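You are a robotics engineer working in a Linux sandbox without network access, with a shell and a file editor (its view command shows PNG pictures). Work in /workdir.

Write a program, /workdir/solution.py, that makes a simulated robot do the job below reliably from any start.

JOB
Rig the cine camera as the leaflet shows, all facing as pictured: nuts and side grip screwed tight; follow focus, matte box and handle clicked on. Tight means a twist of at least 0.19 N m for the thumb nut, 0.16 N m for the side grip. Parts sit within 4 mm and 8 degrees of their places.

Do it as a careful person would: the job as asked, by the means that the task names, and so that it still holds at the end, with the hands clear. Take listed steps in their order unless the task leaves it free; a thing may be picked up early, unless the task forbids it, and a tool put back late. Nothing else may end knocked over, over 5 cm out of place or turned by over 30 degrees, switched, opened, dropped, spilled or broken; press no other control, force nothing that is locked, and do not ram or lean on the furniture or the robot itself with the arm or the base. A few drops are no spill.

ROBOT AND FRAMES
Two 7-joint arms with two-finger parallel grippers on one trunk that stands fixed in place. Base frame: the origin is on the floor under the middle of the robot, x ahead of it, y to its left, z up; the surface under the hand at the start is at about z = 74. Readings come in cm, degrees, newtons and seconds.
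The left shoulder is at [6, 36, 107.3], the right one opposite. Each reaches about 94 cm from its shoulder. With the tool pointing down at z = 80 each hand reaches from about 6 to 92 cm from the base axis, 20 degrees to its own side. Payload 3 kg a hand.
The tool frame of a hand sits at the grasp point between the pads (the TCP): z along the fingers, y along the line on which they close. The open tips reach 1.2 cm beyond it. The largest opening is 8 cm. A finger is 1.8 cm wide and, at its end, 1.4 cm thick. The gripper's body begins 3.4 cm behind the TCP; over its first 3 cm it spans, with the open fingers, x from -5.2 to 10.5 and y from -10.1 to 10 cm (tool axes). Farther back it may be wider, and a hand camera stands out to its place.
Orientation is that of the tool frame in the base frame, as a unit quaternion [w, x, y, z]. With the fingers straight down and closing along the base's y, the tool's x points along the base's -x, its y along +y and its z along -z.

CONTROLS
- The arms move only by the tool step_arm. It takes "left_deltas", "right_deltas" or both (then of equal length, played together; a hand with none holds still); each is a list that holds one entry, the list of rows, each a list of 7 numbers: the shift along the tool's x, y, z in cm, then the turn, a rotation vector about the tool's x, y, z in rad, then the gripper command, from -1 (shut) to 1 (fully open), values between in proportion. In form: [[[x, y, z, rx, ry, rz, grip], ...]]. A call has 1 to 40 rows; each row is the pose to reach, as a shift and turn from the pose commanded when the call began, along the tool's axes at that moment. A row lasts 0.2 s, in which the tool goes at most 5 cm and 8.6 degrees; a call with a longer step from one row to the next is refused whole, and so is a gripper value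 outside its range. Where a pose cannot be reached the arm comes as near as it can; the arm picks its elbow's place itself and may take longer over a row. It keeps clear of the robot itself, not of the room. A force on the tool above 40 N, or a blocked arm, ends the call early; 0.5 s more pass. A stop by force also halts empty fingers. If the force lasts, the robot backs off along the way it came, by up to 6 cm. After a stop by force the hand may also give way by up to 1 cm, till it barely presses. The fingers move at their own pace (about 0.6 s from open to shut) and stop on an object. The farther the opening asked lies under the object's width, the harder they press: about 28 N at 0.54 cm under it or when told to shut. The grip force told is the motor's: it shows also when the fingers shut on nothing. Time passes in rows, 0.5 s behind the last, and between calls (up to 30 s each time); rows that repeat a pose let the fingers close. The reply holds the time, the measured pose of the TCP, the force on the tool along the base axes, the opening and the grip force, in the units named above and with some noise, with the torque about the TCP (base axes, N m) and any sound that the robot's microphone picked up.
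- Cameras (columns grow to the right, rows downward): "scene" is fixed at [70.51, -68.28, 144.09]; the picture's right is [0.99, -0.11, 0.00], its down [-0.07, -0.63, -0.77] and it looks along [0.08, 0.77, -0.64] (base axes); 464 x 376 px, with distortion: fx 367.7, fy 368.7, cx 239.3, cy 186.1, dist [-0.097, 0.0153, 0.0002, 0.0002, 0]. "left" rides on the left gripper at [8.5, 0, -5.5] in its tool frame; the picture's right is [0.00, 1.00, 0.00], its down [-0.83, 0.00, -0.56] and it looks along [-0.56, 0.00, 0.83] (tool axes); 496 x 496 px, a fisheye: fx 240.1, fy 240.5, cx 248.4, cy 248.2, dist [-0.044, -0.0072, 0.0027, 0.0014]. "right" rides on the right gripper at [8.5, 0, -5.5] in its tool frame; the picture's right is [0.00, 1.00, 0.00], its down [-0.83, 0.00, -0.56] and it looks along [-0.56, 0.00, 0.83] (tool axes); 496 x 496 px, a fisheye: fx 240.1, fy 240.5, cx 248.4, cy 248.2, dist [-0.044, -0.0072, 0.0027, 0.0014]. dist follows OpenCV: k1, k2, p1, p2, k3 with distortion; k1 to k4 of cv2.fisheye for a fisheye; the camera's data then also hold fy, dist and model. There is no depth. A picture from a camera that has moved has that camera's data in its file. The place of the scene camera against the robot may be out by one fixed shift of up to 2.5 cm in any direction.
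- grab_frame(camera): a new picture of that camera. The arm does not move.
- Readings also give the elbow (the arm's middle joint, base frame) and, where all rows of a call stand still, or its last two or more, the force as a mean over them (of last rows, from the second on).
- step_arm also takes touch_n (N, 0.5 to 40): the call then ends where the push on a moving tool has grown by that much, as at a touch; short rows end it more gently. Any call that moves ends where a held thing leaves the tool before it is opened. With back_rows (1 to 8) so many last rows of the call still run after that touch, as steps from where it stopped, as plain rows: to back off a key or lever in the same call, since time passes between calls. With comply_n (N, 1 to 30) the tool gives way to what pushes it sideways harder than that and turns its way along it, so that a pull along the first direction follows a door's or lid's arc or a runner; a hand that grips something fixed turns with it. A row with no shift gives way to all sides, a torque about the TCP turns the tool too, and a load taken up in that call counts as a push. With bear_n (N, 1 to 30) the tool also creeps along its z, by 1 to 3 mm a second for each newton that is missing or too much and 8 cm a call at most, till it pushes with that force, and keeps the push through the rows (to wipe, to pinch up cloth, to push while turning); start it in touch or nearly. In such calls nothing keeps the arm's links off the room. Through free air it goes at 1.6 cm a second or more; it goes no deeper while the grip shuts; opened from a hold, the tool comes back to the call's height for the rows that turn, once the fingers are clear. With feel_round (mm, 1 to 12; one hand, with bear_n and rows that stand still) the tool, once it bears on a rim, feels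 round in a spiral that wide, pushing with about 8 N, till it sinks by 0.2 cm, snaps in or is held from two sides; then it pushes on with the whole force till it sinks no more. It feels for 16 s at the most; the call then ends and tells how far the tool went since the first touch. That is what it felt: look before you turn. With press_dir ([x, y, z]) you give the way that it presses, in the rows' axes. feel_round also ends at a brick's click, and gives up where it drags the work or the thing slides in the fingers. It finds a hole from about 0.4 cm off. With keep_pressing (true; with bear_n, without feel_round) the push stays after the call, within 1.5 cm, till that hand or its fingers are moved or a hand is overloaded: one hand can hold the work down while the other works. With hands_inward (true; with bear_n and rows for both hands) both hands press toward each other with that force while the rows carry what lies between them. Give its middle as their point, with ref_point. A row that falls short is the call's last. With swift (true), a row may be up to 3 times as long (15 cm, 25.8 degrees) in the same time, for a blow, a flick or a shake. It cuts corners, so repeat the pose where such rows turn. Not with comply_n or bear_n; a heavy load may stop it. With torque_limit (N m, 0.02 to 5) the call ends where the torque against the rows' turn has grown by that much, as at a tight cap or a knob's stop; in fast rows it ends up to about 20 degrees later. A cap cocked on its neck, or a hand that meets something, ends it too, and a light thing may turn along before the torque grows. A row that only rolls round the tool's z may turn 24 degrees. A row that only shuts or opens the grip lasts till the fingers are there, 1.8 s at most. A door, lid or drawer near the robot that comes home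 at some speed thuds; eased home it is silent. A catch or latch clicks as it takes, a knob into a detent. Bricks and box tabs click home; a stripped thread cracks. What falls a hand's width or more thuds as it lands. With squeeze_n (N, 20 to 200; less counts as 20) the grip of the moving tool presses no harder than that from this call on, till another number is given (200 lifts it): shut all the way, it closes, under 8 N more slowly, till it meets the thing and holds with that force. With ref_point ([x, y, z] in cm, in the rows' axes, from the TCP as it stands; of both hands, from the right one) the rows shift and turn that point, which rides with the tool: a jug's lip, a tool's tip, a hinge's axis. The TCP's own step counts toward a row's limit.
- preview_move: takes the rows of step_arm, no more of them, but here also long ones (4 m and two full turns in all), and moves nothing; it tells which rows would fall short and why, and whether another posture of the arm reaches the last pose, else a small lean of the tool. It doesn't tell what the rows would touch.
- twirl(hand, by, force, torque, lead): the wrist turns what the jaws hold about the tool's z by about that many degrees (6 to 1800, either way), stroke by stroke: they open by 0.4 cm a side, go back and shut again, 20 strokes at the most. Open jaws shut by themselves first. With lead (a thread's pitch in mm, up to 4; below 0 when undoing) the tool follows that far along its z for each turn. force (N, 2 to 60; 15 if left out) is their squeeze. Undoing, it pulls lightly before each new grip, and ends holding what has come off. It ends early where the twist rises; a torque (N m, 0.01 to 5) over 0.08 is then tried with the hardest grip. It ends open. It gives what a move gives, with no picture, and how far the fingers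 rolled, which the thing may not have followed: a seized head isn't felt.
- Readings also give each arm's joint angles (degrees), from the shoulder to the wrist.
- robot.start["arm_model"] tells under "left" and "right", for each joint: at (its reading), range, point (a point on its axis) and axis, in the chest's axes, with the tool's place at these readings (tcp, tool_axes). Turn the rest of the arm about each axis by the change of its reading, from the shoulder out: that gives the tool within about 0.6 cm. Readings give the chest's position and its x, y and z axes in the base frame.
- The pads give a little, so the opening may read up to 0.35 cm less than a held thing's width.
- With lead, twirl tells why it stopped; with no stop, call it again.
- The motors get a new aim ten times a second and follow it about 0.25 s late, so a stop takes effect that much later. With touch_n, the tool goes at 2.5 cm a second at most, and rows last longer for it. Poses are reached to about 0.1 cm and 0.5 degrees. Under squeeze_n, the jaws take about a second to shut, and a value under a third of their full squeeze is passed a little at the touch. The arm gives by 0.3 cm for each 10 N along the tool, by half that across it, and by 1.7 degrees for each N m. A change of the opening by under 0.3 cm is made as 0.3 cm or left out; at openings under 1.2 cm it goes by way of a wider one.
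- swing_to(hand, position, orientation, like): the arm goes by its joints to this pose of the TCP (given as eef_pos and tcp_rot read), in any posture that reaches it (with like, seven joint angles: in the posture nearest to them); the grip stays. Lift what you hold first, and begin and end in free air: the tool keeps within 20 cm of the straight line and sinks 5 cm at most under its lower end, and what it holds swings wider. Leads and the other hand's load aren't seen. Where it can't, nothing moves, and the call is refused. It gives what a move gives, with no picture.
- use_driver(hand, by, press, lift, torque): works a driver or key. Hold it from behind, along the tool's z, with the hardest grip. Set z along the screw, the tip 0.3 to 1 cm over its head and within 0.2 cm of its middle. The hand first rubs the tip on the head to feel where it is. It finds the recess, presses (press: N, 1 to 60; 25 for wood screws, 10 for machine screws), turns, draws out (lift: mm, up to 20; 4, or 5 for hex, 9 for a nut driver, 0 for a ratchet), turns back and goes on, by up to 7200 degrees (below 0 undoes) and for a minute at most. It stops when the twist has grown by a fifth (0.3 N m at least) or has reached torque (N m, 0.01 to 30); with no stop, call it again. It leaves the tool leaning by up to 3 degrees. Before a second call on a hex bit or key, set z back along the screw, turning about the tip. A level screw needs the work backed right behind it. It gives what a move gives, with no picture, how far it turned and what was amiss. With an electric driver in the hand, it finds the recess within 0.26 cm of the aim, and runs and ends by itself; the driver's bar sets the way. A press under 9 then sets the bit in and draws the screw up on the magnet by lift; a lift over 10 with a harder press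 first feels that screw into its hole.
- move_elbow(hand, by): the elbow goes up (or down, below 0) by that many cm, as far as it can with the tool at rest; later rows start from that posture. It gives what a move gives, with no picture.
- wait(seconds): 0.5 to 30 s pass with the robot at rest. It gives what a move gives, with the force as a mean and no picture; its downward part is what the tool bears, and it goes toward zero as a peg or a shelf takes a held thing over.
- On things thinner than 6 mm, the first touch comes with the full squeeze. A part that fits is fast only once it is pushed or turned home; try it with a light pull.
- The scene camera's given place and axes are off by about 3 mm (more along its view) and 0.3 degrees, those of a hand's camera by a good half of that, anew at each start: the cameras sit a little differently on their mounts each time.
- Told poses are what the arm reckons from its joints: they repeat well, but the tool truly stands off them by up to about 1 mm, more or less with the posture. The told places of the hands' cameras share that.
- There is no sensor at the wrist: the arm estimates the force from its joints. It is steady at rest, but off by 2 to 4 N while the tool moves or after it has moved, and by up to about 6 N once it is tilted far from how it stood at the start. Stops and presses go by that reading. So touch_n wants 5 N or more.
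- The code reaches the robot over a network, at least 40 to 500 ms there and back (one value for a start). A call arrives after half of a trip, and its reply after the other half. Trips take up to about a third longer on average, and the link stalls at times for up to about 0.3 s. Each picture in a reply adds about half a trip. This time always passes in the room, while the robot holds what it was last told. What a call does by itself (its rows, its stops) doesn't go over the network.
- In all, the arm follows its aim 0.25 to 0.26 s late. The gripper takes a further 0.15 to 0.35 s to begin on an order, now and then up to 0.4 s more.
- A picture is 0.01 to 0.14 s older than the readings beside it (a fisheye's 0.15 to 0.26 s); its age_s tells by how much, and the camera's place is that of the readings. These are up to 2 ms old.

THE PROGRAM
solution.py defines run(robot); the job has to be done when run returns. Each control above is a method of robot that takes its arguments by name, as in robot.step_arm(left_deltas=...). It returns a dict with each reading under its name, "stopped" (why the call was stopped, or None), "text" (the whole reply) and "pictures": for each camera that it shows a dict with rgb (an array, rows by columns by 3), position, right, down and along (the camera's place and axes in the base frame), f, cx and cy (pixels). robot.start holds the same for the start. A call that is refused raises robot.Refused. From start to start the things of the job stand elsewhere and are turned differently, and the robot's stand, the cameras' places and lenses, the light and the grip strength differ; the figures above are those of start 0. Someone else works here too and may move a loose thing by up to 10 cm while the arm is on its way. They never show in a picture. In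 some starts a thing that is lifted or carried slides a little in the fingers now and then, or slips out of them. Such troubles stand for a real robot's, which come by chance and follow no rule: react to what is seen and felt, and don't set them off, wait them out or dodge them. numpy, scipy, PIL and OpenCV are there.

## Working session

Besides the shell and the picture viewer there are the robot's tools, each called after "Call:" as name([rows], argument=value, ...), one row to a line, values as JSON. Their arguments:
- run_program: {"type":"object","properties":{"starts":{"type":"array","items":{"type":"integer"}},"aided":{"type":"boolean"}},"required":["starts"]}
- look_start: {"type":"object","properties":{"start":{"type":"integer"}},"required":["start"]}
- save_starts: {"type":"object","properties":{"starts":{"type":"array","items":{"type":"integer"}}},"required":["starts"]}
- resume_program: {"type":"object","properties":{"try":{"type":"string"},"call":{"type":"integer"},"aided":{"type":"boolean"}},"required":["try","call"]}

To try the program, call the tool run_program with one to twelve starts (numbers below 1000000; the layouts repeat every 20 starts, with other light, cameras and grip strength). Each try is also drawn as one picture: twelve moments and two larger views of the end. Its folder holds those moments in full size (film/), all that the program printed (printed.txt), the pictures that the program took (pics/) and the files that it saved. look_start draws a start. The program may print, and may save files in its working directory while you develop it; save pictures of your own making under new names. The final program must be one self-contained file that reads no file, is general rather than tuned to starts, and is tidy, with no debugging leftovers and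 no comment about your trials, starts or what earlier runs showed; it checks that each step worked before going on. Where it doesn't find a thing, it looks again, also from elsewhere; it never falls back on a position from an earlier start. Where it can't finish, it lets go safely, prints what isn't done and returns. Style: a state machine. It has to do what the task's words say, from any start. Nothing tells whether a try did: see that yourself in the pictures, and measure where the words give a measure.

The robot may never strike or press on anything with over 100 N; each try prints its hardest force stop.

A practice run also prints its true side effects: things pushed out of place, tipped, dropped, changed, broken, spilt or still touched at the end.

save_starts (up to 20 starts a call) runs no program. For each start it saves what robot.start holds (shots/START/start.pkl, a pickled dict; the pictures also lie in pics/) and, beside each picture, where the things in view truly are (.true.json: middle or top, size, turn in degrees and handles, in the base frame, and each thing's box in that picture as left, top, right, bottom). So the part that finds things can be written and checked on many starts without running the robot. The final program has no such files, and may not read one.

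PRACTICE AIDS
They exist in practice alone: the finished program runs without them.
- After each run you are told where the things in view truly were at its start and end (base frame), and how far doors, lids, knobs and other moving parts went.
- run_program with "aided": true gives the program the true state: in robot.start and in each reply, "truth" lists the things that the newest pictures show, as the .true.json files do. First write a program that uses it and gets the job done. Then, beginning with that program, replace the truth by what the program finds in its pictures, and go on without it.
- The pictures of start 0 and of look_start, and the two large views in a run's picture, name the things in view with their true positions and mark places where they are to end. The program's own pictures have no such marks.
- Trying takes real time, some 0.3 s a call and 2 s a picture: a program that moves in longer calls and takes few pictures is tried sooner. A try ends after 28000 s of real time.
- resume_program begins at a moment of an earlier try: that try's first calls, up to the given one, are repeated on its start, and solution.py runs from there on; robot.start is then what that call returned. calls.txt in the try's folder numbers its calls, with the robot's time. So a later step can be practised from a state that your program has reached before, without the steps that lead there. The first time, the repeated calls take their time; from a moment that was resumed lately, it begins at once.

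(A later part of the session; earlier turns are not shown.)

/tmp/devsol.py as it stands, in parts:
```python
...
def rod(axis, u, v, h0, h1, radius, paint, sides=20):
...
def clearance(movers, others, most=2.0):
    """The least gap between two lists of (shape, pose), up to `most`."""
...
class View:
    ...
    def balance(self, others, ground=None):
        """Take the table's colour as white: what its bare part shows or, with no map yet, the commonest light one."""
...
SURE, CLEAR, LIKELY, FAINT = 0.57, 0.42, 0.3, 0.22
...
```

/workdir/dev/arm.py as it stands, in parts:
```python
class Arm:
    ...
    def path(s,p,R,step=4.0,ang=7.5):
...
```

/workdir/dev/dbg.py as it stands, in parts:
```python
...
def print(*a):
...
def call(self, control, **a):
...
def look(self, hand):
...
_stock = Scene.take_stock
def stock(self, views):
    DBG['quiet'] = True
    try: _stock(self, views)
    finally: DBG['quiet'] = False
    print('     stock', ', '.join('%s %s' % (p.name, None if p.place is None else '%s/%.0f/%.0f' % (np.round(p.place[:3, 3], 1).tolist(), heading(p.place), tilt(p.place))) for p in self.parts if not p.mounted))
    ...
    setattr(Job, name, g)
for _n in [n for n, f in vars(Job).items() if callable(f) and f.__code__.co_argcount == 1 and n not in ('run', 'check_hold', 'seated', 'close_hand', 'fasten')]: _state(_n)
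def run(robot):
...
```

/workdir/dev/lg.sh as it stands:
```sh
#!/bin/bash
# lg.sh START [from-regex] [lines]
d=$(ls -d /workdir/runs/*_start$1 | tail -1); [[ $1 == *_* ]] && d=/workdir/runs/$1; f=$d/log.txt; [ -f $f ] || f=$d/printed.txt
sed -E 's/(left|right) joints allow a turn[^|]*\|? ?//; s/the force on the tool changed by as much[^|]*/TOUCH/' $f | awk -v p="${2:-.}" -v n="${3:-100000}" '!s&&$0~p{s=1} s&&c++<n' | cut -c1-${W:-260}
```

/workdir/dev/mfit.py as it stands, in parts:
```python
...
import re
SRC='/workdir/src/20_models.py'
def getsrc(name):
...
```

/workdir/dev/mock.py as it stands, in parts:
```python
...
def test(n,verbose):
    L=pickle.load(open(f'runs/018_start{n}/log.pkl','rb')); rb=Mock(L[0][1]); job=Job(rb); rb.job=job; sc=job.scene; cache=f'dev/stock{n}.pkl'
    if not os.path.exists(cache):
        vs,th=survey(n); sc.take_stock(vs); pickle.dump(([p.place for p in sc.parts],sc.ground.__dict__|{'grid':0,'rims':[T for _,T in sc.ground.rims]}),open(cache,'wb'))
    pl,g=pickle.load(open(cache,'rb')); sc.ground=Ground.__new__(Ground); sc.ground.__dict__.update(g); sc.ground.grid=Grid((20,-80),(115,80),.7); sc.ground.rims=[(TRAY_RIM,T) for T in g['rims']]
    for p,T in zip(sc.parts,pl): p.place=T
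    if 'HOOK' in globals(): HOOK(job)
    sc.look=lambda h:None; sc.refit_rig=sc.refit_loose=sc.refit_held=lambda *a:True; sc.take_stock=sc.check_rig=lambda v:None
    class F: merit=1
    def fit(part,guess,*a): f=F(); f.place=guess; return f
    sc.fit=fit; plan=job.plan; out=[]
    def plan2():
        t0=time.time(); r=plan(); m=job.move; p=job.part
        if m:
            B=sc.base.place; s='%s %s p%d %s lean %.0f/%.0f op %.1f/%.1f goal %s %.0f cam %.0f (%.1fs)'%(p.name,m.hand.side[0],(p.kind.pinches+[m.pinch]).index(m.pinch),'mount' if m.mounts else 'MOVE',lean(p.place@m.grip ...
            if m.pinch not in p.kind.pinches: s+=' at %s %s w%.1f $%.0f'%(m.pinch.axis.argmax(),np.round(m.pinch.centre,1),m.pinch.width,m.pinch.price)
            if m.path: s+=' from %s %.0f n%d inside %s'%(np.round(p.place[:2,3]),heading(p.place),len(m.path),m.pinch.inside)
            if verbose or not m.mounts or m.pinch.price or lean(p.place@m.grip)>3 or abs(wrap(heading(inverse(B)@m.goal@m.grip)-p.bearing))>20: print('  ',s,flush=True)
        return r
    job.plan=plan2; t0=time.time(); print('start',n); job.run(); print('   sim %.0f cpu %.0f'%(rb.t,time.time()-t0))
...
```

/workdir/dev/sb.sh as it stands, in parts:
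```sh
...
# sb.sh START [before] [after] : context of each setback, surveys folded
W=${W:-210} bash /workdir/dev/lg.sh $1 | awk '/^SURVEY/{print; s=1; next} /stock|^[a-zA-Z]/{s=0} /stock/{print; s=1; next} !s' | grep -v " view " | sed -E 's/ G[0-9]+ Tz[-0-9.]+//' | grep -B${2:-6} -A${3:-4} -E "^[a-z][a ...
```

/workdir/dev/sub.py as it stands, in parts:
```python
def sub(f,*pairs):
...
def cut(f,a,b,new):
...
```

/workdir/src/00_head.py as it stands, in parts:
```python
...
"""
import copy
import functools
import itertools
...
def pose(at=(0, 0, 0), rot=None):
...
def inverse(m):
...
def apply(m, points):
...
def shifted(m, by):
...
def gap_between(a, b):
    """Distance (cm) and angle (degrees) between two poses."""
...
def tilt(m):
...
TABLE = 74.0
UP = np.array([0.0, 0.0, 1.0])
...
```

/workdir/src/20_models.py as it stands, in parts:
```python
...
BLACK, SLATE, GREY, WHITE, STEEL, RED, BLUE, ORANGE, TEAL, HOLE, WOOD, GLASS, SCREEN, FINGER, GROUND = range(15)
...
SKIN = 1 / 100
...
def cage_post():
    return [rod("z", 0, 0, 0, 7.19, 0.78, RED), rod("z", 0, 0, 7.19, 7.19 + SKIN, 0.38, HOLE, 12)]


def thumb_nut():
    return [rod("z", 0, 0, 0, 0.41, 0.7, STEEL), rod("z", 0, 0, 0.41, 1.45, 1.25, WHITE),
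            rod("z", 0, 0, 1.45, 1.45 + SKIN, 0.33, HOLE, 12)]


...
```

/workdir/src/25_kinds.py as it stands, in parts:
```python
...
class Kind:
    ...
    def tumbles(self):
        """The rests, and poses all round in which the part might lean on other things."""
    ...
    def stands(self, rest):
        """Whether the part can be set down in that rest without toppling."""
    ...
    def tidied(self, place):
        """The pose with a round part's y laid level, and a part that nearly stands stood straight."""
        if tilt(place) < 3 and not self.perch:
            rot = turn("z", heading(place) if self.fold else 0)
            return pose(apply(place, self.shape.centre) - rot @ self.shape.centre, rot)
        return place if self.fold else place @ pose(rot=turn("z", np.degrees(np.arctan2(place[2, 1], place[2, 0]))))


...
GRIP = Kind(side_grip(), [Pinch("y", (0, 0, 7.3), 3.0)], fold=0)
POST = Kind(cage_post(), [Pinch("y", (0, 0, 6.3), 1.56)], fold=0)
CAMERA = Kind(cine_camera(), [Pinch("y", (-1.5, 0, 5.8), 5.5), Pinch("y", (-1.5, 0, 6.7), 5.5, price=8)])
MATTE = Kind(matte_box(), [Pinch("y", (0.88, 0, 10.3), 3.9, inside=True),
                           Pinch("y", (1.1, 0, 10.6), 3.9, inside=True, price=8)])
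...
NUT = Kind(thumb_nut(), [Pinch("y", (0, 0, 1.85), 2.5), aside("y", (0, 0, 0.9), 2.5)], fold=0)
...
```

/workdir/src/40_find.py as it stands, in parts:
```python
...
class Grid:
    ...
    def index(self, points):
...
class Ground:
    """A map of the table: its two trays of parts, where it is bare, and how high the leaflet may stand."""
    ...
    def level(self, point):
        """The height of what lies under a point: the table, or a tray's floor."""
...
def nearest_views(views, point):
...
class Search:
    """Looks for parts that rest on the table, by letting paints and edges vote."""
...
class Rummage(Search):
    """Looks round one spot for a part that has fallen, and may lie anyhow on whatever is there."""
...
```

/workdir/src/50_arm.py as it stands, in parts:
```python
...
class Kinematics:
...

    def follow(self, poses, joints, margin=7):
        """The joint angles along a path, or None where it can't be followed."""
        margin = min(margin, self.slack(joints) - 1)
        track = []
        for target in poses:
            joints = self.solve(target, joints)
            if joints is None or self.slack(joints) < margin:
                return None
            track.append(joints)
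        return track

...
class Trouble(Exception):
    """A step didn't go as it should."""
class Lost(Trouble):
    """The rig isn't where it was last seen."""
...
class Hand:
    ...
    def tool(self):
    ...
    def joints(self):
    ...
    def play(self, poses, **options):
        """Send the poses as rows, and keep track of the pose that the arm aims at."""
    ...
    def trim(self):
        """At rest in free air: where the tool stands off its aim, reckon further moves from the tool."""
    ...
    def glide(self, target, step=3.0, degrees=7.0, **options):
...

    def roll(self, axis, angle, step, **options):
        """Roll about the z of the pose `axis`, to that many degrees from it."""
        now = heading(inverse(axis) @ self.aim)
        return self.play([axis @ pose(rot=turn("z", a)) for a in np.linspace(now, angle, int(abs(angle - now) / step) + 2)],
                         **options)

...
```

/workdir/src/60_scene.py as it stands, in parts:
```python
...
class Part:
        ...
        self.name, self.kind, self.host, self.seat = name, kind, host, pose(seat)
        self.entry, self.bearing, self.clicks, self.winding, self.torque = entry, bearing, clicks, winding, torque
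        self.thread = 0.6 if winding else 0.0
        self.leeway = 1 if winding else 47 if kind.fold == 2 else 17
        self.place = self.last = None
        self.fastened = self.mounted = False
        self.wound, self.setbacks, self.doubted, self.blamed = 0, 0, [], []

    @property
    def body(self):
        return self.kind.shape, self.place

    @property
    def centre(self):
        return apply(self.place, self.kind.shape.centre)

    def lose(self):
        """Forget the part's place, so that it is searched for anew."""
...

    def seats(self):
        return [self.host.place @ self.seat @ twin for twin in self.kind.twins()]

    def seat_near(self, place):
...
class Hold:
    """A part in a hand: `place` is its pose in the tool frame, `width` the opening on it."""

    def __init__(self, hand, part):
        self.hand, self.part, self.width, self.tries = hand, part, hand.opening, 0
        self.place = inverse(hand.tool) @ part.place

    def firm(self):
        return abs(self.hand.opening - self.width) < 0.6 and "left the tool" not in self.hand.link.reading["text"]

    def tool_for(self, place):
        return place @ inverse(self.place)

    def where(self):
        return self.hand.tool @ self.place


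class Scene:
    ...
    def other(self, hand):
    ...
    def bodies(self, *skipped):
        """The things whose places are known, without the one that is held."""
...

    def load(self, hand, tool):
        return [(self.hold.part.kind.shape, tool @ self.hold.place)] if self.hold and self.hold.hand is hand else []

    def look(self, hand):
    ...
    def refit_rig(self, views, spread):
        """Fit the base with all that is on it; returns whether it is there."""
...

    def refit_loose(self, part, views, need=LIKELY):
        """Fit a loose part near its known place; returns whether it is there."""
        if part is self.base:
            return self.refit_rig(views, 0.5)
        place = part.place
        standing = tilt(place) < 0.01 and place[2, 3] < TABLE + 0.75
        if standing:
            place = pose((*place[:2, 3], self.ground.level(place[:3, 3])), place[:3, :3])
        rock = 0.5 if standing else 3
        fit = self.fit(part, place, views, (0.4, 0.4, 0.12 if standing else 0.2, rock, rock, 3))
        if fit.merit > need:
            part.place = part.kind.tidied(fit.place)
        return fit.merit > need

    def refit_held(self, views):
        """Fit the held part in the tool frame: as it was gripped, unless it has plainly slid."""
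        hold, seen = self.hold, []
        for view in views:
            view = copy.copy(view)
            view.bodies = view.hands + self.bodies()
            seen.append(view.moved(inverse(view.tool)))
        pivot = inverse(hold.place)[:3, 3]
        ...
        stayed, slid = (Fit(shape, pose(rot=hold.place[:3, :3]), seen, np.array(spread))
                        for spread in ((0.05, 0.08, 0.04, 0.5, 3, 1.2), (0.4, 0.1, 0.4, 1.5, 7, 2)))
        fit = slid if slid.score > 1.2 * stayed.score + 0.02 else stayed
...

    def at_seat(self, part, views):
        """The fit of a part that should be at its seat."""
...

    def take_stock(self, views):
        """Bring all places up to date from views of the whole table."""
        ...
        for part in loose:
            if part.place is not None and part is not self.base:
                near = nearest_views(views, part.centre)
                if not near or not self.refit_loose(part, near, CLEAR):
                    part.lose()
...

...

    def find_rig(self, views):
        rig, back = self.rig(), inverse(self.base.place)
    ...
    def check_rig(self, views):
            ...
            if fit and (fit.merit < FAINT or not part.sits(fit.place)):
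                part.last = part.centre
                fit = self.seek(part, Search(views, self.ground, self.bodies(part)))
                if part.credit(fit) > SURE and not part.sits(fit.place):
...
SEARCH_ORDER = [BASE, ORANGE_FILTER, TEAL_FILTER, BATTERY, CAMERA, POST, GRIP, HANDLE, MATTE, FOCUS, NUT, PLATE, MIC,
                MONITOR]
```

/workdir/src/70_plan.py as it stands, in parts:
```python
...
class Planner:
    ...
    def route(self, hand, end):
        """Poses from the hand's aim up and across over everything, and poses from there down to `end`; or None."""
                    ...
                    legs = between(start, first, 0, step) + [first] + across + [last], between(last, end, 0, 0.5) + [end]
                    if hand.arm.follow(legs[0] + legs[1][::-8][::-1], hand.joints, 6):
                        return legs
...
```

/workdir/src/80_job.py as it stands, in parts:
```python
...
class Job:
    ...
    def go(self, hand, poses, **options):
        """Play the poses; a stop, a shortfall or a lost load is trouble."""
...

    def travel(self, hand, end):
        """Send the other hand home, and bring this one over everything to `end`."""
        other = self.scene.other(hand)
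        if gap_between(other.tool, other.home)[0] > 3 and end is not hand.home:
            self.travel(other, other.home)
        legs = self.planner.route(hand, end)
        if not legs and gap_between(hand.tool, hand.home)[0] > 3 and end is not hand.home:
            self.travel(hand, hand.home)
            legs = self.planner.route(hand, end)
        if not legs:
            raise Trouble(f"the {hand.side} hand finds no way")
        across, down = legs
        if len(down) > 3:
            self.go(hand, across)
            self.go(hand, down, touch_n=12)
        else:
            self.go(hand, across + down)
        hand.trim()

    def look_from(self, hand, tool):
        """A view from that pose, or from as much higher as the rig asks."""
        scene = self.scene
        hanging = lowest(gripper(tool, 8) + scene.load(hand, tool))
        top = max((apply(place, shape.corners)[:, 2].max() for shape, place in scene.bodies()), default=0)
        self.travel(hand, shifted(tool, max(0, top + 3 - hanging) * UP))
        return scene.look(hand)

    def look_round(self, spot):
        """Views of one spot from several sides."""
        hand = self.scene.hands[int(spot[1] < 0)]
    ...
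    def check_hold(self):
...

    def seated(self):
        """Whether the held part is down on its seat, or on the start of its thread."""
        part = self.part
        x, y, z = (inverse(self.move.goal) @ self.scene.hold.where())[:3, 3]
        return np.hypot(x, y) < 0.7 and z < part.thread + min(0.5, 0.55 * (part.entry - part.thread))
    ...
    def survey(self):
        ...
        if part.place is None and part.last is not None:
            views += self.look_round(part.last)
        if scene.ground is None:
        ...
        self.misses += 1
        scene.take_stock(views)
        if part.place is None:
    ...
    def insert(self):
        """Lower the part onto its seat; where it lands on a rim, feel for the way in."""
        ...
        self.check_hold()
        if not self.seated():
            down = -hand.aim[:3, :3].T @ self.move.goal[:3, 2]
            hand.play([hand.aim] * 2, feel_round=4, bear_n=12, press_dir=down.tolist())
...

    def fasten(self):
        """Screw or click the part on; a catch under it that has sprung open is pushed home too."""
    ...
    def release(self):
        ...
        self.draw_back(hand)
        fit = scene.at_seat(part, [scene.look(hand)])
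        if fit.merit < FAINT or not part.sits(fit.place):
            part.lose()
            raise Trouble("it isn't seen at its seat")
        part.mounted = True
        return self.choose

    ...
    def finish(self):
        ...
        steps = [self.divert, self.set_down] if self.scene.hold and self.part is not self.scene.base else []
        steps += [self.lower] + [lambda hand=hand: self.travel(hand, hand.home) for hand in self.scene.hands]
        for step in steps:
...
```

```bash
cd /workdir; cat dev/ins.py; python3 dev/ins.py 026 2>/dev/null | head -130
```

```text
# insertion table: ins.py 022_start27 ...
import sys,re,glob
rows={}
for a in sys.argv[1:]:
    for d in sorted(glob.glob(f'/workdir/runs/{a}*')):
        L=open(d+'/log.txt').read().split('\n')
        for i,l in enumerate(L):
            if l.startswith('INSERT'):
                name=l[8:].rsplit(' t',1)[0]; blk=[]
                for m in L[i+1:]:
                    if not m.startswith(' '): break
                    blk.append(m)
                t=' '.join(blk); fr=[m for m in blk if 'feel_round' in m]; s='.'
                if fr:
                    w=re.search(r'first touch: (\[.*?\])',fr[0]); s='F'+('!' if 'sank' not in fr[0] else '')+(str([round(x*10) for x in eval(w[1])]).replace(' ','') if w else '')
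                h=re.search(r'height (\S+)',t); rows.setdefault(name,[]).append(s+(' %s'%h[1] if h else ' X')+''.join('<%s>'%x.strip() for x in re.findall(r'heard: ([a-z, ]*)',t)))
for k,v in rows.items(): print('%-14s'%k,' | '.join(v))
follow focus   . 0.13 | . 0.17 | . 0.14 | . 0.14 | . 0.11 | . 0.19 | . 0.20 | . 0.18
side grip      . 0.46 | . 0.49 | . 0.51 | . 0.51 | . 0.47 | . 0.47 | . 0.45 | . 0.49
cage post      . 0.01 | . 0.06 | . 0.06 | . 0.08 | . 0.02 | . 0.06 | . 0.09 | F[0,-1,0] 0.08 | . 0.02 | . 0.06 | . 0.06 | F![-3,-4,0] 0.03 | . 0.04 | . 0.04 | F[2,0,-55] -0.11 | F![-2,-1,-80] X | F![-2,-1,-80] X | . 0.11
cine camera    . -0.03 | . 0.24 | . -0.01 | . 0.20 | . 0.07 | . -0.02 | . 0.09 | . 0.01
matte box      . 0.12 | . 0.18 | . 0.18 | . 0.12 | . 0.13 | . 0.17 | . 0.17 | . 0.18
teal filter    . 0.02 | . 0.04 | . 0.03 | . 0.03 | . 0.03 | . 0.04 | . 0.05 | . 0.05
orange filter  . -0.08 | . 0.01 | . -0.01 | . -0.06 | . 0.03 | . -0.02 | . 0.05 | . 0.00
top plate      . 0.02 | . 0.03 | . 0.48 | . 0.03 | . 0.09 | . 0.10 | . 0.03
thumb nut      . 0.72 | . 0.69 | . 0.72 | . 0.67 | . 0.67 | . 0.66 | . 0.71 | . 0.69 | . 0.70 | . 0.70 | . 0.68 | . 0.67 | . 0.76 | . 0.75
microphone     . 0.22 | F[0,0,-8] 0.04 | . 0.06 | F[0,0,-9] 0.10 | . 0.07 | F[-1,-1,-8] 0.04 | F[-1,0,-8] 0.07
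battery        . -0.03 | . -0.03 | . -0.04 | . -0.04 | . -0.01 | . -0.04 | . -0.06
top handle     F[-1,2,-9] 0.21 | . 0.24 | . 0.25 | . 0.23 | . 0.27 | . 0.22 | . 0.23
field monitor  F[2,1,-10] -0.06 | F[1,0,-8] -0.09 | F[2,0,-8] -0.05 | . 0.01 | F[2,1,-10] -0.08 | . -0.09 | . -0.08
```

```bash
cd /workdir; for s in 026_start*; do :; done; for d in runs/026_start* runs/023_start*; do s=$(basename $d); W=330 bash dev/lg.sh $s 2>/dev/null | grep -B3 -A3 "feel_round" | grep -v " view " | sed -E 's/ G[0-9]+ Tz[-0-9.]+//' | sed "s/^/$s /" | grep -E "INSERT|#|height"; done | cut -c1-330
```

```text
026_start10 INSERT: top handle t992 cpu53
026_start10    #506 t994 r n2  -> [64.44, 5.34, 91.24] w2.18 F[-1, 0, 0] yaw101 
026_start10    #507 t996 r n13 {'touch_n': 7} -> [64.46, 5.33, 90.99] w2.18 F[-1, 0, 2] yaw101 stopped in row 6 (right hand): TOUCH
026_start10    #508 t999 r n2 {'feel_round': 4, 'bear_n': 12, 'press_dir': [-0.21, -0.0, 0.98]} -> [64.37, 5.52, 90.14] w2.18 F[0, 0, 3] yaw100 the right tool went since the first touch: [-0.06, 0.19, -0.87] | stopped in row 2 (right hand): it sank and bears again, or is held from two sides; the commanded pose is now the measure
026_start10      height 0.21
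026_start10    #509 t1002 r n8 {'touch_n': 30} -> [64.36, 5.48, 90.0] w2.18 F[-6, -5, 19] yaw101 heard: snap
026_start10 INSERT: field monitor t1026 cpu54
026_start10    #525 t1028 r n2  -> [64.58, 5.45, 98.23] w1.58 F[-1, 1, -1] yaw-169 
026_start10    #526 t1029 r n13 {'touch_n': 7} -> [64.59, 5.46, 97.89] w1.58 F[1, 1, 2] yaw-169 stopped in row 6 (right hand): TOUCH
026_start10    #527 t1034 r n2 {'feel_round': 4, 'bear_n': 12, 'press_dir': [-0.02, -0.01, 1.0]} -> [64.78, 5.56, 96.88] w1.58 F[-1, 1, 2] yaw-169 the right tool went since the first touch: [0.19, 0.11, -0.99] | stopped in row 2 (right hand): it sank and bears again, or is held from two sides; the commanded pose is now the measu
026_start10      height -0.06
026_start10    #528 t1035 r n1  -> [64.78, 5.57, 96.89] w3.58 F[-1, 1, 1] yaw-169 
026_start13 INSERT: microphone t995 cpu43
026_start13    #422 t997 r n2  -> [59.78, -5.12, 90.08] w2.09 F[0, 1, 0] yaw-91 
026_start13    #423 t1000 r n13 {'touch_n': 7} -> [59.81, -5.15, 89.63] w2.09 F[1, -1, 0] yaw-91 stopped in row 8 (right hand): TOUCH
026_start13    #424 t1003 r n2 {'feel_round': 4, 'bear_n': 12, 'press_dir': [0.01, -0.01, 1.0]} -> [59.8, -5.17, 88.81] w2.09 F[-1, -1, 1] yaw-91 the right tool went since the first touch: [-0.02, 0.0, -0.82] | stopped in row 2 (right hand): it sank and bears again, or is held from two sides; the commanded pose is now the measur
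026_start13      height 0.04
026_start13    #425 t1005 r n1  -> [59.8, -5.17, 88.81] w4.18 F[0, 0, 0] yaw-91 
026_start13 INSERT: field monitor t1122 cpu47
026_start13    #477 t1125 r n2  -> [55.73, -9.38, 98.34] w1.58 F[0, 0, 0] yaw-180 
026_start13    #478 t1128 r n13 {'touch_n': 7} -> [55.83, -9.35, 97.76] w1.58 F[1, 0, -1] yaw180 stopped in row 10 (right hand): TOUCH
026_start13    #479 t1131 r n2 {'feel_round': 4, 'bear_n': 12, 'press_dir': [-0.01, -0.0, 1.0]} -> [55.92, -9.36, 96.9] w1.58 F[0, 0, 1] yaw180 the right tool went since the first touch: [0.09, 0.0, -0.81] | stopped in row 2 (right hand): it sank and bears again, or is held from two sides; the commanded pose is now the measured 
026_start13      height -0.09
026_start13    #480 t1133 r n1  -> [55.92, -9.36, 96.9] w3.58 F[0, 0, 1] yaw180 
026_start16 INSERT: field monitor t1042 cpu42
026_start16    #471 t1044 r n2  -> [54.43, -0.36, 98.28] w1.57 F[-1, 1, -4] yaw-180 
026_start16    #472 t1046 r n13 {'touch_n': 7} -> [54.57, -0.38, 97.68] w1.57 F[3, 2, 0] yaw-180 stopped in row 8 (right hand): TOUCH
026_start16    #473 t1049 r n2 {'feel_round': 4, 'bear_n': 12, 'press_dir': [-0.01, -0.0, 1.0]} -> [54.7, -0.38, 96.9] w1.57 F[0, 2, 0] yaw-180 the right tool went since the first touch: [0.16, 0.0, -0.8] | stopped in row 2 (right hand): it sank and bears again, or is held from two sides; the commanded pose is now the measured o
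026_start16      height -0.05
026_start16    #474 t1050 r n1  -> [54.69, -0.38, 96.9] w3.58 F[0, 2, -1] yaw-180 
026_start17 INSERT: cage post t443 cpu71
026_start17    #205 t444 r n2  -> [57.79, 4.83, 93.59] w1.50 F[-1, 0, -2] yaw0 
026_start17    #206 t450 r n29 {'touch_n': 7} -> [57.75, 4.77, 84.96] w1.50 F[-2, -2, -1] yaw0 stopped in row 23 (right hand): TOUCH
026_start17    #207 t457 r n2 {'feel_round': 4, 'bear_n': 12, 'press_dir': [0.0, -0.0, 1.0]} -> [57.75, 4.65, 84.2] w1.46 F[-1, -1, 0] yaw0 the right tool went since the first touch: [0.01, -0.13, -0.01] | stopped in row 2 (right hand): it sank and bears again, or is held from two sides; the commanded pose is now the measured on
026_start17      height 0.08
026_start17    #208 t458 r n1  -> [57.75, 4.65, 84.2] w3.54 F[-1, -1, 0] yaw0 
026_start17 INSERT: microphone t1073 cpu107
026_start17    #510 t1075 r n2  -> [57.66, 8.44, 90.31] w2.07 F[-2, 0, -1] yaw-92 
026_start17    #511 t1077 r n13 {'touch_n': 7} -> [57.68, 8.38, 89.98] w2.07 F[-3, 0, 1] yaw-92 stopped in row 6 (right hand): TOUCH
026_start17    #512 t1080 r n2 {'feel_round': 4, 'bear_n': 12, 'press_dir': [0.1, -0.03, 0.99]} -> [57.65, 8.35, 89.1] w2.07 F[-2, 0, 0] yaw-92 the right tool went since the first touch: [-0.03, -0.05, -0.86] | stopped in row 2 (right hand): it sank and bears again, or is held from two sides; the commanded pose is now the measur
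026_start17      height 0.10
026_start17    #513 t1081 r n1  -> [57.65, 8.35, 89.1] w4.18 F[-2, 0, 0] yaw-92 
026_start18 INSERT: field monitor t1154 cpu69
026_start18    #538 t1156 r n2  -> [59.29, 5.23, 98.2] w1.58 F[-2, 0, -1] yaw-170 
026_start18    #539 t1158 r n13 {'touch_n': 7} -> [59.29, 5.25, 97.93] w1.58 F[1, -1, 1] yaw-170 stopped in row 6 (right hand): TOUCH
026_start18    #540 t1162 r n2 {'feel_round': 4, 'bear_n': 12, 'press_dir': [-0.03, -0.01, 1.0]} -> [59.49, 5.4, 96.91] w1.58 F[0, -2, 1] yaw-170 the right tool went since the first touch: [0.2, 0.14, -1.0] | stopped in row 2 (right hand): it sank and bears again, or is held from two sides; the commanded pose is now the measured
026_start18      height -0.08
026_start18    #541 t1163 r n1  -> [59.49, 5.39, 96.91] w3.56 F[0, -2, 0] yaw-170 
026_start3 INSERT: cage post t381 cpu26
026_start3    #171 t384 r n2  -> [60.58, -12.04, 93.63] w1.46 F[1, -2, 0] yaw-1 
026_start3    #172 t387 r n29 {'touch_n': 7} -> [60.47, -12.04, 88.78] w1.46 F[-2, -2, 1] yaw-1 stopped in row 15 (right hand): TOUCH
026_start3    #173 t412 r n2 {'feel_round': 4, 'bear_n': 12, 'press_dir': [0.01, 0.0, 1.0]} -> [60.12, -12.47, 84.25] w1.46 F[6, -1, 6] yaw-1 the right tool went since the first touch: [-0.27, -0.43, -0.02]
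026_start3      height 0.03
026_start3    #174 t414 r n1  -> [60.13, -12.47, 84.25] w3.55 F[0, -2, 2] yaw-1 
026_start4 INSERT: microphone t983 cpu80
026_start4    #475 t985 r n2  -> [62.64, 0.95, 90.14] w2.07 F[2, 0, 0] yaw-90 
026_start4    #476 t987 r n13 {'touch_n': 7} -> [62.66, 0.94, 89.67] w2.07 F[2, -1, 0] yaw-90 stopped in row 8 (right hand): TOUCH
026_start4    #477 t991 r n2 {'feel_round': 4, 'bear_n': 12, 'press_dir': [0.01, -0.0, 1.0]} -> [62.57, 0.85, 88.83] w2.07 F[1, 0, 1] yaw-91 the right tool went since the first touch: [-0.09, -0.07, -0.83] | stopped in row 2 (right hand): it sank and bears again, or is held from two sides; the commanded pose is now the measured 
026_start4      height 0.04
026_start4    #478 t992 r n1  -> [62.56, 0.85, 88.83] w4.18 F[1, 0, 0] yaw-91 
026_start8 INSERT: cage post t317 cpu37
026_start8    #157 t318 r n2  -> [48.23, 5.53, 93.78] w1.55 F[0, -1, 0] yaw-180 
026_start8    #158 t322 r n29 {'touch_n': 7} -> [48.41, 5.47, 89.81] w1.55 F[5, 0, -1] yaw-180 stopped in row 14 (right hand): TOUCH
026_start8    #159 t327 r n2 {'feel_round': 4, 'bear_n': 12, 'press_dir': [0.03, 0.0, 1.0]} -> [48.58, 5.51, 84.25] w1.55 F[-1, 0, 2] yaw-180 the right tool went since the first touch: [0.17, 0.02, -5.48] | stopped in row 2 (right hand): it sank and bears again, or is held from two sides; the commanded pose is now the measured 
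026_start8      height -0.11
026_start8    #160 t328 r n1  -> [48.57, 5.51, 84.25] w3.55 F[-1, 0, 1] yaw-180 
026_start8 INSERT: cage post t409 cpu59
026_start8    #198 t411 r n2  -> [57.1, 5.46, 93.61] w1.52 F[0, -1, 0] yaw-0 
026_start8    #199 t412 r n29 {'touch_n': 7} -> [57.08, 5.51, 93.29] w1.52 F[1, -1, 0] yaw-0 stopped in row 6 (right hand): TOUCH
026_start8    #200 t423 r n2 {'feel_round': 4, 'bear_n': 12, 'press_dir': [-0.05, -0.0, 1.0]} -> [56.94, 5.43, 85.3] w1.52 F[0, 0, 0] yaw-0 the right tool went since the first touch: [-0.15, -0.06, -8.0]
026_start8    #201 t426 r n10 {'touch_n': 12} -> [56.93, 5.41, 87.78] w1.52 F[0, 0, 0] yaw-0 
026_start8 INSERT: cage post t430 cpu59
026_start8    #206 t432 r n2  -> [57.07, 5.5, 93.56] w1.52 F[1, 0, 0] yaw0 
026_start8    #207 t434 r n29 {'touch_n': 7} -> [57.08, 5.52, 93.28] w1.52 F[1, 1, 0] yaw0 stopped in row 6 (right hand): TOUCH
026_start8    #208 t445 r n2 {'feel_round': 4, 'bear_n': 12, 'press_dir': [-0.08, -0.0, 1.0]} -> [56.93, 5.43, 85.26] w1.52 F[1, 0, 0] yaw0 the right tool went since the first touch: [-0.15, -0.09, -8.02]
026_start8    #209 t447 r n10 {'touch_n': 12} -> [56.93, 5.45, 87.72] w1.52 F[3, -1, -1] yaw0 
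026_start8 INSERT: microphone t1032 cpu89
026_start8    #509 t1034 r n2  -> [56.88, 9.46, 90.08] w2.07 F[0, -1, 2] yaw-90 
026_start8    #510 t1037 r n13 {'touch_n': 7} -> [56.94, 9.44, 89.62] w2.07 F[0, 2, 1] yaw-90 stopped in row 9 (right hand): TOUCH
026_start8    #511 t1039 r n2 {'feel_round': 4, 'bear_n': 12, 'press_dir': [0.02, -0.0, 1.0]} -> [56.86, 9.48, 88.81] w2.07 F[0, 0, 2] yaw-91 the right tool went since the first touch: [-0.09, 0.0, -0.84] | stopped in row 2 (right hand): it sank and bears again, or is held from two sides; the commanded pose is now the measured o
026_start8      height 0.07
026_start8    #512 t1041 r n1  -> [56.86, 9.47, 88.81] w4.18 F[0, 1, 2] yaw-91 
023_start20 INSERT: top plate t615 cpu56
023_start20    #299 t617 r n2  -> [63.95, 4.85, 88.66] w6.91 F[0, 0, -3] Tz0.22 yaw-170 
023_start20    #300 t619 r n15 {'touch_n': 7} -> [63.9, 4.85, 87.52] w6.91 F[-1, -1, -1] Tz0.10 yaw-170 stopped in row 9 (right hand): TOUCH
023_start20    #301 t623 r n2 {'feel_round': 4, 'bear_n': 12, 'press_dir': [0.01, -0.01, 1.0]} -> [63.81, 4.83, 86.65] w6.91 F[0, 1, 2] Tz-0.03 yaw-170 the right tool went since the first touch: [-0.1, -0.01, -0.86] | stopped in row 2 (right hand): it sank and bears again, or is held from two sides; the commanded pose is now the
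023_start20      height 0.22
023_start20    #302 t625 r n1  -> [63.81, 4.83, 86.64] w7.99 F[-1, 1, 1] Tz-0.04 yaw-170 
023_start20 INSERT: thumb nut t821 cpu60
023_start20    #404 t822 r n2  -> [68.35, 3.51, 89.29] w2.41 F[0, -1, -2] Tz0.18 yaw10 
023_start20    #405 t825 r n11 {'touch_n': 7} -> [68.33, 3.45, 88.74] w2.41 F[-1, 0, -1] Tz0.05 yaw10 stopped in row 9 (right hand): TOUCH
023_start20    #406 t830 r n2 {'feel_round': 4, 'bear_n': 12, 'press_dir': [-0.03, -0.0, 1.0]} -> [68.28, 3.39, 88.34] w2.41 F[0, 0, 0] Tz0.05 yaw10 the right tool went since the first touch: [-0.03, -0.06, -0.38] | stopped in row 2 (right hand): it sank and bears again, or is held from two sides; the commanded pose is now the m
023_start20      height 0.57
023_start20    #407 t831 r n1  -> [68.28, 3.39, 88.33] w3.38 F[0, 1, 0] Tz0.02 yaw10 
023_start20 INSERT: field monitor t1073 cpu65
023_start20    #530 t1075 r n2  -> [64.19, 2.71, 98.29] w1.58 F[-1, 0, -1] Tz0.14 yaw-169 
023_start20    #531 t1077 r n13 {'touch_n': 7} -> [64.3, 2.68, 97.71] w1.58 F[0, 2, 2] Tz0.11 yaw-169 stopped in row 9 (right hand): TOUCH
023_start20    #532 t1080 r n2 {'feel_round': 4, 'bear_n': 12, 'press_dir': [-0.03, -0.0, 1.0]} -> [64.28, 2.77, 96.89] w1.58 F[-1, 1, 0] Tz0.10 yaw-170 the right tool went since the first touch: [0.01, 0.05, -0.82] | stopped in row 2 (right hand): it sank and bears again, or is held from two sides; the commanded pose is now the
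023_start20      height -0.09
023_start20    #533 t1081 r n1  -> [64.28, 2.76, 96.88] w3.56 F[-1, 1, -1] Tz0.10 yaw-170 
023_start21 INSERT: orange filter t486 cpu27
023_start21    #239 t488 l n2  -> [53.54, 3.68, 96.58] w2.55 F[1, 0, 0] Tz0.19 yaw90 
023_start21    #240 t493 l n27 {'touch_n': 7} -> [53.5, 3.62, 89.72] w2.55 F[0, -4, -1] Tz0.03 yaw90 stopped in row 20 (left hand): TOUCH
023_start21    #241 t496 l n2 {'feel_round': 4, 'bear_n': 12, 'press_dir': [0.02, -0.0, 1.0]} -> [53.56, 3.57, 88.22] w2.55 F[0, -3, 1] Tz0.06 yaw90 the left tool went since the first touch: [0.01, -0.04, -1.04] | stopped in row 2 (left hand): it sank and bears again, or is held from two sides; the commanded pose is now the meas
023_start21      height -0.05
023_start21    #242 t498 l n1  -> [53.56, 3.57, 88.21] w4.55 F[0, -2, 0] Tz0.11 yaw90 
023_start21 INSERT: microphone t887 cpu33
023_start21    #433 t889 r n2  -> [57.65, -8.05, 89.96] w2.07 F[0, -1, 1] Tz0.19 yaw-90 
023_start21    #434 t891 r n13 {'touch_n': 7} -> [57.69, -8.05, 89.58] w2.07 F[-1, -1, 1] Tz-0.06 yaw-90 stopped in row 7 (right hand): TOUCH
023_start21    #435 t894 r n2 {'feel_round': 4, 'bear_n': 12, 'press_dir': [0.01, 0.0, 1.0]} -> [57.64, -8.07, 88.75] w2.07 F[0, -1, 2] Tz0.03 yaw-90 the right tool went since the first touch: [-0.04, 0.0, -0.81] | stopped in row 2 (right hand): it sank and bears again, or is held from two sides; the commanded pose is now the me
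023_start21      height 0.07
023_start21    #436 t896 r n1  -> [57.64, -8.08, 88.74] w4.18 F[0, 0, 1] Tz0.04 yaw-90 
023_start29 INSERT: cage post t449 cpu25
023_start29    #195 t451 r n2  -> [49.35, -12.05, 93.67] w1.54 F[-2, 1, 0] Tz-0.03 yaw-179 
023_start29    #196 t455 r n29 {'touch_n': 7} -> [49.42, -12.1, 87.96] w1.54 F[4, 1, 1] Tz-0.05 yaw-179 stopped in row 17 (right hand): TOUCH
023_start29    #197 t470 r n2 {'feel_round': 4, 'bear_n': 12, 'press_dir': [-0.0, -0.0, 1.0]} -> [49.45, -12.09, 84.24] w1.54 F[4, 0, 2] Tz-0.08 yaw-179 the right tool went since the first touch: [0.0, 0.0, 0.05] | stopped in row 2 (right hand): it sank and bears again, or is held from two sides; the commanded pose is now the me
023_start29      height 0.04
023_start29    #198 t472 r n1  -> [49.33, -12.1, 84.21] w3.54 F[0, 0, 2] Tz-0.10 yaw-179 
023_start29 INSERT: orange filter t658 cpu32
023_start29    #281 t661 l n2  -> [53.64, 3.48, 96.67] w2.55 F[2, 1, 0] Tz0.38 yaw90 
023_start29    #282 t666 l n27 {'touch_n': 7} -> [53.64, 3.41, 90.24] w2.55 F[1, -5, -4] Tz0.17 yaw90 stopped in row 19 (left hand): TOUCH
023_start29    #283 t686 l n2 {'feel_round': 4, 'bear_n': 12, 'press_dir': [0.02, -0.0, 1.0]} -> [53.38, 3.8, 88.26] w2.55 F[-2, -1, 7] Tz0.12 yaw90 the left tool went since the first touch: [-0.29, 0.43, 0.01] | heard: pop
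023_start29      height -0.03
023_start29    #284 t689 l n8 {'touch_n': 30} -> [53.44, 3.59, 88.15] w2.55 F[-3, -2, 28] Tz0.27 yaw90 heard: snap
023_start29 INSERT: thumb nut t921 cpu36
023_start29    #390 t923 r n2  -> [57.72, -12.07, 89.19] w2.38 F[0, 0, -2] Tz-0.18 yaw-0 
023_start29    #391 t925 r n11 {'touch_n': 7} -> [57.65, -12.01, 88.82] w2.38 F[2, 1, -2] Tz-0.18 yaw-0 stopped in row 8 (right hand): TOUCH
023_start29    #392 t932 r n2 {'feel_round': 4, 'bear_n': 12, 'press_dir': [-0.03, 0.0, 1.0]} -> [57.65, -12.06, 88.44] w2.38 F[0, 1, 0] Tz-0.08 yaw-0 the right tool went since the first touch: [-0.01, -0.04, 0.0] | stopped in row 2 (right hand): it sank and bears again, or is held from two sides; the commanded pose is now the m
023_start29      height 0.68
023_start29    #393 t933 r n1  -> [57.65, -12.06, 88.44] w3.36 F[0, 1, 0] Tz-0.12 yaw-0 
023_start29 INSERT: top handle t1171 cpu40
023_start29    #498 t1174 r n2  -> [53.6, -12.07, 91.34] w2.17 F[0, 1, -2] Tz0.05 yaw-90 
023_start29    #499 t1176 r n13 {'touch_n': 7} -> [53.57, -12.07, 90.91] w2.17 F[0, 0, -2] Tz0.01 yaw-90 stopped in row 7 (right hand): TOUCH
023_start29    #500 t1179 r n2 {'feel_round': 4, 'bear_n': 12, 'press_dir': [0.02, 0.01, 1.0]} -> [53.56, -12.02, 90.23] w2.17 F[0, 0, 0] Tz-0.05 yaw-90 the right tool went since the first touch: [0.0, 0.04, -0.68] | stopped in row 2 (right hand): it sank and bears again, or is held from two sides; the commanded pose is now the 
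023_start29      height 0.14
023_start29    #501 t1182 r n8 {'touch_n': 30} -> [53.57, -12.01, 90.09] w2.17 F[-6, -4, 25] Tz0.04 yaw-90 heard: snap
023_start29 INSERT: field monitor t1211 cpu41
023_start29    #517 t1213 r n2  -> [53.52, -12.17, 98.22] w1.57 F[1, 0, 0] Tz-0.09 yaw-180 
023_start29    #518 t1216 r n13 {'touch_n': 7} -> [53.56, -12.18, 97.73] w1.57 F[2, 0, 0] Tz-0.18 yaw-179 stopped in row 7 (right hand): TOUCH
023_start29    #519 t1218 r n2 {'feel_round': 4, 'bear_n': 12, 'press_dir': [-0.02, -0.0, 1.0]} -> [53.59, -12.08, 96.9] w1.57 F[1, -2, 0] Tz-0.02 yaw-180 the right tool went since the first touch: [0.01, 0.11, -0.78] | stopped in row 2 (right hand): it sank and bears again, or is held from two sides; the commanded pose is now t
023_start29      height -0.04
023_start29    #520 t1220 r n1  -> [53.59, -12.08, 96.89] w3.57 F[0, -1, 0] Tz0.00 yaw-180 
```

```bash
cd /workdir; rm -rf /tmp/src_bak8; cp -r src /tmp/src_bak8; python3 - <<'E'
import sys; sys.path.insert(0,'dev')
from sub import *
sub('00_head.py','import copy\n','import contextlib\nimport copy\n')
sub('50_arm.py','def follow(self, poses, joints, margin=7):','def follow(self, poses, joints, margin=11):',
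'''    def roll(self, axis''','''    def wound_up(self):
        """Whether the arm has twisted its shoulder round to spare the wrist."""
        return abs(np.degrees(self.joints[2])) > 45

    def swing_home(self):
        """Rise, and swing by the joints into the usual posture high over the home pose."""
        self.glide(shifted(self.aim, max(0, 112 - self.aim[2, 3]) * UP))
        if self.tool[2, 3] > 104:
            with contextlib.suppress(Trouble):
                self.link.call("swing_to", hand=self.side, position=[*self.home[:2, 3].tolist(), 112],
                               orientation=[0, 0, 1, 0], like=np.degrees(self.home_joints).tolist())
        self.aim = self.tool

    def roll(self, axis''')
sub('70_plan.py','hand.joints, 6):','hand.joints, 9):')
cut('80_job.py','    def travel(self, hand, end):','    def look_from','''    def travel(self, hand, end):
        """Send the other hand home, and bring this one over everything to `end`."""
        self.go_home(self.scene.other(hand))
        legs = (self.scene.holds(hand) or not hand.wound_up()) and self.planner.route(hand, end)
        if not legs:
            self.go_home(hand)
            legs = self.planner.route(hand, end)
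        self.go_along(hand, legs)

    def go_home(self, hand):
        if hand.wound_up() or gap_between(hand.tool, hand.home)[0] > 3:
            legs = self.planner.route(hand, hand.home)
            if self.scene.holds(hand) or legs and not hand.wound_up():
                self.go_along(hand, legs)
            else:
                hand.swing_home()

    def go_along(self, hand, legs):
        if not legs:
            raise Trouble(f"the {hand.side} hand finds no way")
        across, down = legs
        if len(down) > 3:
            self.go(hand, across)
            self.go(hand, down, touch_n=12)
        else:
            self.go(hand, across + down)
        hand.trim()

''')
sub('80_job.py','[lambda hand=hand: self.travel(hand, hand.home) for hand in self.scene.hands]','[functools.partial(self.go_home, hand) for hand in self.scene.hands]')
sub('60_scene.py','''    def load(self, hand, tool):
        return [(self.hold.part.kind.shape, tool @ self.hold.place)] if self.hold and self.hold.hand is hand else []
''','''    def holds(self, hand):
        return self.hold is not None and self.hold.hand is hand

    def load(self, hand, tool):
        return [(self.hold.part.kind.shape, tool @ self.hold.place)] if self.holds(hand) else []
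''')
# insert
cut('80_job.py','''        if not self.seated():
            down =''','    def fasten','''        for feels in (False, True, False):
            if not self.seated():
                on_rim = feels and self.offset()[2] > part.entry - 0.6
                hand.play([hand.aim] * 2, press_dir=(-hand.aim[:3, :3].T @ self.move.goal[:3, 2]).tolist(),
                          **({"bear_n": 12, "feel_round": 4} if on_rim else {"bear_n": 12 if feels else 8}))
                self.check_hold()
        if not self.seated():
            raise Trouble("it doesn't go onto its seat")
        return self.fasten

''')
sub('80_job.py','''    def seated(self):''','''    def offset(self):
        """Where the held part is, seen from its goal."""
        return (inverse(self.move.goal) @ self.scene.hold.where())[:3, 3]

    def seated(self):''','x, y, z = (inverse(self.move.goal) @ self.scene.hold.where())[:3, 3]','x, y, z = self.offset()',
'''        fit = scene.at_seat(part, [scene.look(hand)])
''','''        views = [scene.look(hand)]
        scene.refit_rig(views, 0.2)
        fit = scene.at_seat(part, views)
''','''            raise Trouble("it isn't seen at its seat")
        part.mounted = True
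''','''            raise Trouble("it isn't seen at its seat")
        part.place, part.mounted = part.seat_near(part.place), True
''',
'views += self.look_round(part.last)','views += self.look_round(part.spot(part.last))',
'scene.take_stock(views)','scene.take_stock(views, part)')
# held prior
sub('60_scene.py','''    """A part in a hand: `place` is its pose in the tool frame, `width` the opening on it."""
''','''    """A part in a hand: `place` is its pose in the tool frame, `width` the opening on it.

    `play` is how far it may be off about the closing line, where its weight has a lever.
    """
''','''        self.place = inverse(hand.tool) @ part.place
''','''        self.place = inverse(hand.tool) @ part.place
        lever = np.cross(hand.tool[:3, 1], UP) @ (apply(part.place, part.kind.mass) - hand.tool[:3, 3])
        self.play = min(3, 0.8 + abs(lever) + tilt(part.place))
''','(0.05, 0.08, 0.04, 0.5, 3, 1.2)','(0.05, 0.08, 0.04, 0.5, hold.play, 1.2)')
# stock
cut('60_scene.py','    @property\n    def centre(self):','    def seats(self):','''    def spot(self, place=None):
        """The part's middle, at its place or at another."""
        return apply(self.place if place is None else place, self.kind.shape.centre)

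    def lose(self):
        """Forget the part's place, so that it is searched for anew."""
        self.last, self.place = self.place, None

    def doubt(self):
        """Lose the part, and think less of finding it at the same place again."""
        self.doubted = self.doubted[-2:] + [self.spot()]
        self.lose()

    def credit(self, fit):
        """A fit's merit, weighed with how likely the part is to lie so."""
        spot = self.spot(fit.place)
        way = 10 if self.last is None else np.linalg.norm((spot - self.spot(self.last))[:2])
        suspect = any(np.linalg.norm(spot - other) < 2 for other in self.doubted)
        return fit.merit * (1.15 if tilt(fit.place) < 25 else 1) \\
            * (0.6 if suspect else 1.2 if way < 0.6 else 0.75 if way > 25 else 1)

''')
cut('60_scene.py','    def refit_loose(self','    def refit_held','''    def fit_loose(self, part, place, views):
        """The fit of a loose part near that place."""
        standing = tilt(place) < 0.01 and place[2, 3] < TABLE + 0.75
        if standing:
            place = pose((*place[:2, 3], self.ground.level(place[:3, 3])), place[:3, :3])
        rock = 0.5 if standing else 3
        return self.fit(part, place, views, (0.4, 0.4, 0.12 if standing else 0.2, rock, rock, 3))

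    def refit_loose(self, part, views, need=0.25):
        """Fit a loose part near its known place; returns whether it is there."""
        if part is self.base:
            return self.refit_rig(views, 0.5)
        fit = self.fit_loose(part, part.place, views)
        if fit.merit > need:
            part.place = part.kind.tidied(fit.place)
        return fit.merit > need

''')
cut('60_scene.py','    def take_stock(self','    def find_rig','''    def take_stock(self, views, wanted):
        """Bring all places up to date from views of the whole table; the wanted part is sought hardest."""
        if self.ground is None:
            rough = Ground(views, [])
            for view in views:
                view.balance([], rough)
        ground = self.ground or Ground(views, [])
        if self.base.place is not None and not self.refit_rig(views, 0.5) and not self.find_rig(views):
            raise Lost("the rod base isn't to be seen")
        loose = [part for part in self.parts if not part.mounted and not (self.hold and self.hold.part is part)]
        for part in loose:
            if part.place is not None and part is not self.base:
                near = nearest_views(views, part.spot())
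                if near and not self.refit_loose(part, near, CLEAR):
                    part.lose()
        missing = sorted((part for part in loose if part.place is None), key=lambda part: SEARCH_ORDER.index(part.kind))
        search = missing and Search(views, ground, self.bodies())
        for need in (CLEAR, LIKELY):
            for part in missing:
                fit = part.place is None and self.seek(part, search, part is wanted)
                if fit and max(fit.merit, part.credit(fit) / 1.15) > need:
                    part.place = part.kind.tidied(fit.place)
        if self.ground is None or not self.base.mounted:
            self.ground = Ground(views, self.bodies())

    def candidates(self, part, search, hard):
        """Lists of fits for a part, from its likelier ways to lie to the less likely ones."""
        kind, others = part.kind, self.bodies(part)
        if part.last is not None:
            near = nearest_views(search.views, part.spot(part.last))
            if near and clearance([(kind.shape, part.last)], others, 0) > -0.3:
                yield [self.fit_loose(part, part.last, near)]
            if hard and part.host.mounted:
                yield [self.at_seat(part, search.views)]
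        yield search.fits(kind, [shifted(kind.rests[0], lift * UP) for lift in {0, kind.perch}], others)
        yield search.fits(kind, kind.rests[1:], others)
        if hard and part.last is not None:
            yield Rummage(search.views, self.ground, others, part.spot(part.last)).fits(kind, kind.tumbles(), others)

    def seek(self, part, search, hard):
        """The most credible fit of a part, or None."""
        fits = []
        for more in self.candidates(part, search, hard):
            fits += more
            if max(map(part.credit, fits), default=0) > SURE:
                break
        return max(fits, key=part.credit, default=None)

''')
sub('60_scene.py','''            near = nearest_views(views, part.centre)
            fit = near and''','''            near = nearest_views(views, part.spot())
            fit = near and''','''                part.last = part.centre
                fit = self.seek(part, Search(views, self.ground, self.bodies(part)))''','''                part.last = part.place
                fit = self.seek(part, Search(views, self.ground, self.bodies(part)), True)''')
sub('20_models.py','''rod("z", 0, 0, 7.19, 7.19 + SKIN, 0.38, HOLE, 12)]''','''rod("z", 0, 0, -SKIN, 7.19 + SKIN, 0.38, HOLE, 12)]''',
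'rod("z", 0, 0, 1.45, 1.45 + SKIN, 0.33, HOLE, 12)]','rod("z", 0, 0, -SKIN, 1.45 + SKIN, 0.33, HOLE, 12)]')
sub('25_kinds.py','''1.56)], fold=0)
''','''1.56)], fold=0)
del POST.rests[2:]
''','if tilt(place) < 3 and not self.perch:','if tilt(place) < 2 + 11 / self.shape.radius and not self.perch:')
sub('/workdir/dev/dbg.py','def stock(self, views):','def stock(self, views, wanted):','try: _stock(self, views)','try: _stock(self, views, wanted)',"'run', 'check_hold', 'seated',","'run', 'check_hold', 'offset', 'seated',")
sub('/workdir/dev/t11.py','sc.take_stock(vs)','sc.take_stock(vs,sc.base)')
sub('/workdir/dev/mock.py','sc.take_stock(vs)','sc.take_stock(vs,sc.base)','sc.take_stock=sc.check_rig=lambda v:None','sc.take_stock=sc.check_rig=lambda *v:None')
E
grep -n "\.centre\b" src/[678]*.py | grep -v "shape.centre\|pinch.centre\|pinches\[0\]"; cat dev/r11.sh; cat dev/t12.py; export OMP_NUM_THREADS=1 OPENBLAS_NUM_THREADS=1; python3 -c "
import sys; sys.path.insert(0,'dev')
from lib import *
for k in (POST,NUT): print([round(tilt(r)) for r in k.rests],[k.stands(i) for i in range(len(k.rests))], k.mass)
"
```

```text
export OMP_NUM_THREADS=1 OPENBLAS_NUM_THREADS=1; (python3 dev/t11.py 22 23 24 28 29 30 021_start25 021_start26 > /tmp/a.txt 2>&1 &  python3 dev/t11.py 32 33 35 38 39 20 021_start27 021_start31 > /tmp/b.txt 2>&1; wait); cat /tmp/a.txt /tmp/b.txt
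# seek test: t12.py RUN first last part-index [x y]
from sv import *
import rv
from t11 import conv, KEY, data
_G={}
def scene_at(run,a,b):
    if run not in _G:
        vs,th=data(run); vs=[conv(v) for v in vs]; first=rv.load(run,8).parts
        g=Ground(vs,[])
        for v in vs: v.balance([],g)
        _G[run]=Ground(vs,[p.body for p in first if p.place is not None])
    raw=[rv.load(run,k) for k in range(a,b+1)]; sc=Scene.__new__(Scene); sc.parts=raw[0].parts; sc.base=sc.parts[0]; sc.hold=None; sc.ground=_G[run]
    th=[]
    for v in raw:
        for t in v.truth:
            if not any(t['name']==u['name'] and np.abs(np.array(t['centre'])-u['centre']).max()<.3 for u in th): th.append(t)
    return sc,[conv(v) for v in raw],th
def report(run,a,b,i,spot=None,top=3):
    sc,vs,th=scene_at(run,a,b); p=sc.parts[i]; k=TRUE_NAMES[KEY.get(p.name,p.name)]; p.place=None
    tr=[t for t in th if TRUE_NAMES.get(t['name'])==k and not any(q.kind is p.kind and q.place is not None and np.linalg.norm(q.centre-t['centre'])<1 for q in sc.parts)]
    print(run,p.name,'truth',[(t['centre'],t['yaw'],t['tilt']) for t in tr])
    if not tr: return
    p.last=np.array(spot+[80.]) if spot else np.array(tr[0]['centre'])+(4,-3,0); t0=time.time(); best=[]
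    for n,fs in enumerate(sc.candidates(p,Search(vs,sc.ground,sc.bodies()))):
        fs=sorted(enumerate(fs),key=lambda f:-p.credit(f[1]))[:top]; best+=[f for _,f in fs]
        print('  stage',n,'%.0fs'%(time.time()-t0),' | '.join('#%d %.2f*%.2f=%.2f e%.1f t%.0f'%(j,f.score,f.agreement,f.merit,np.linalg.norm(apply(f.place,TRUE_CENTRE[k])-tr[0]['centre']),tilt(f.place)) for j,f in fs),flush=True)
    return sc,vs,p,max(best,key=p.credit),tr
if __name__=='__main__':
    a=sys.argv; report(a[1],int(a[2]),int(a[3]),int(a[4]),[float(x) for x in a[5:]] or None)
[0, 90] [True, np.True_] [-2.13691085e-17 -1.20656213e-17  3.59500000e+00]
[0, 180, 90] [True, np.True_, np.True_] [-2.67052669e-17 -1.36254019e-17  8.40205696e-01]
```

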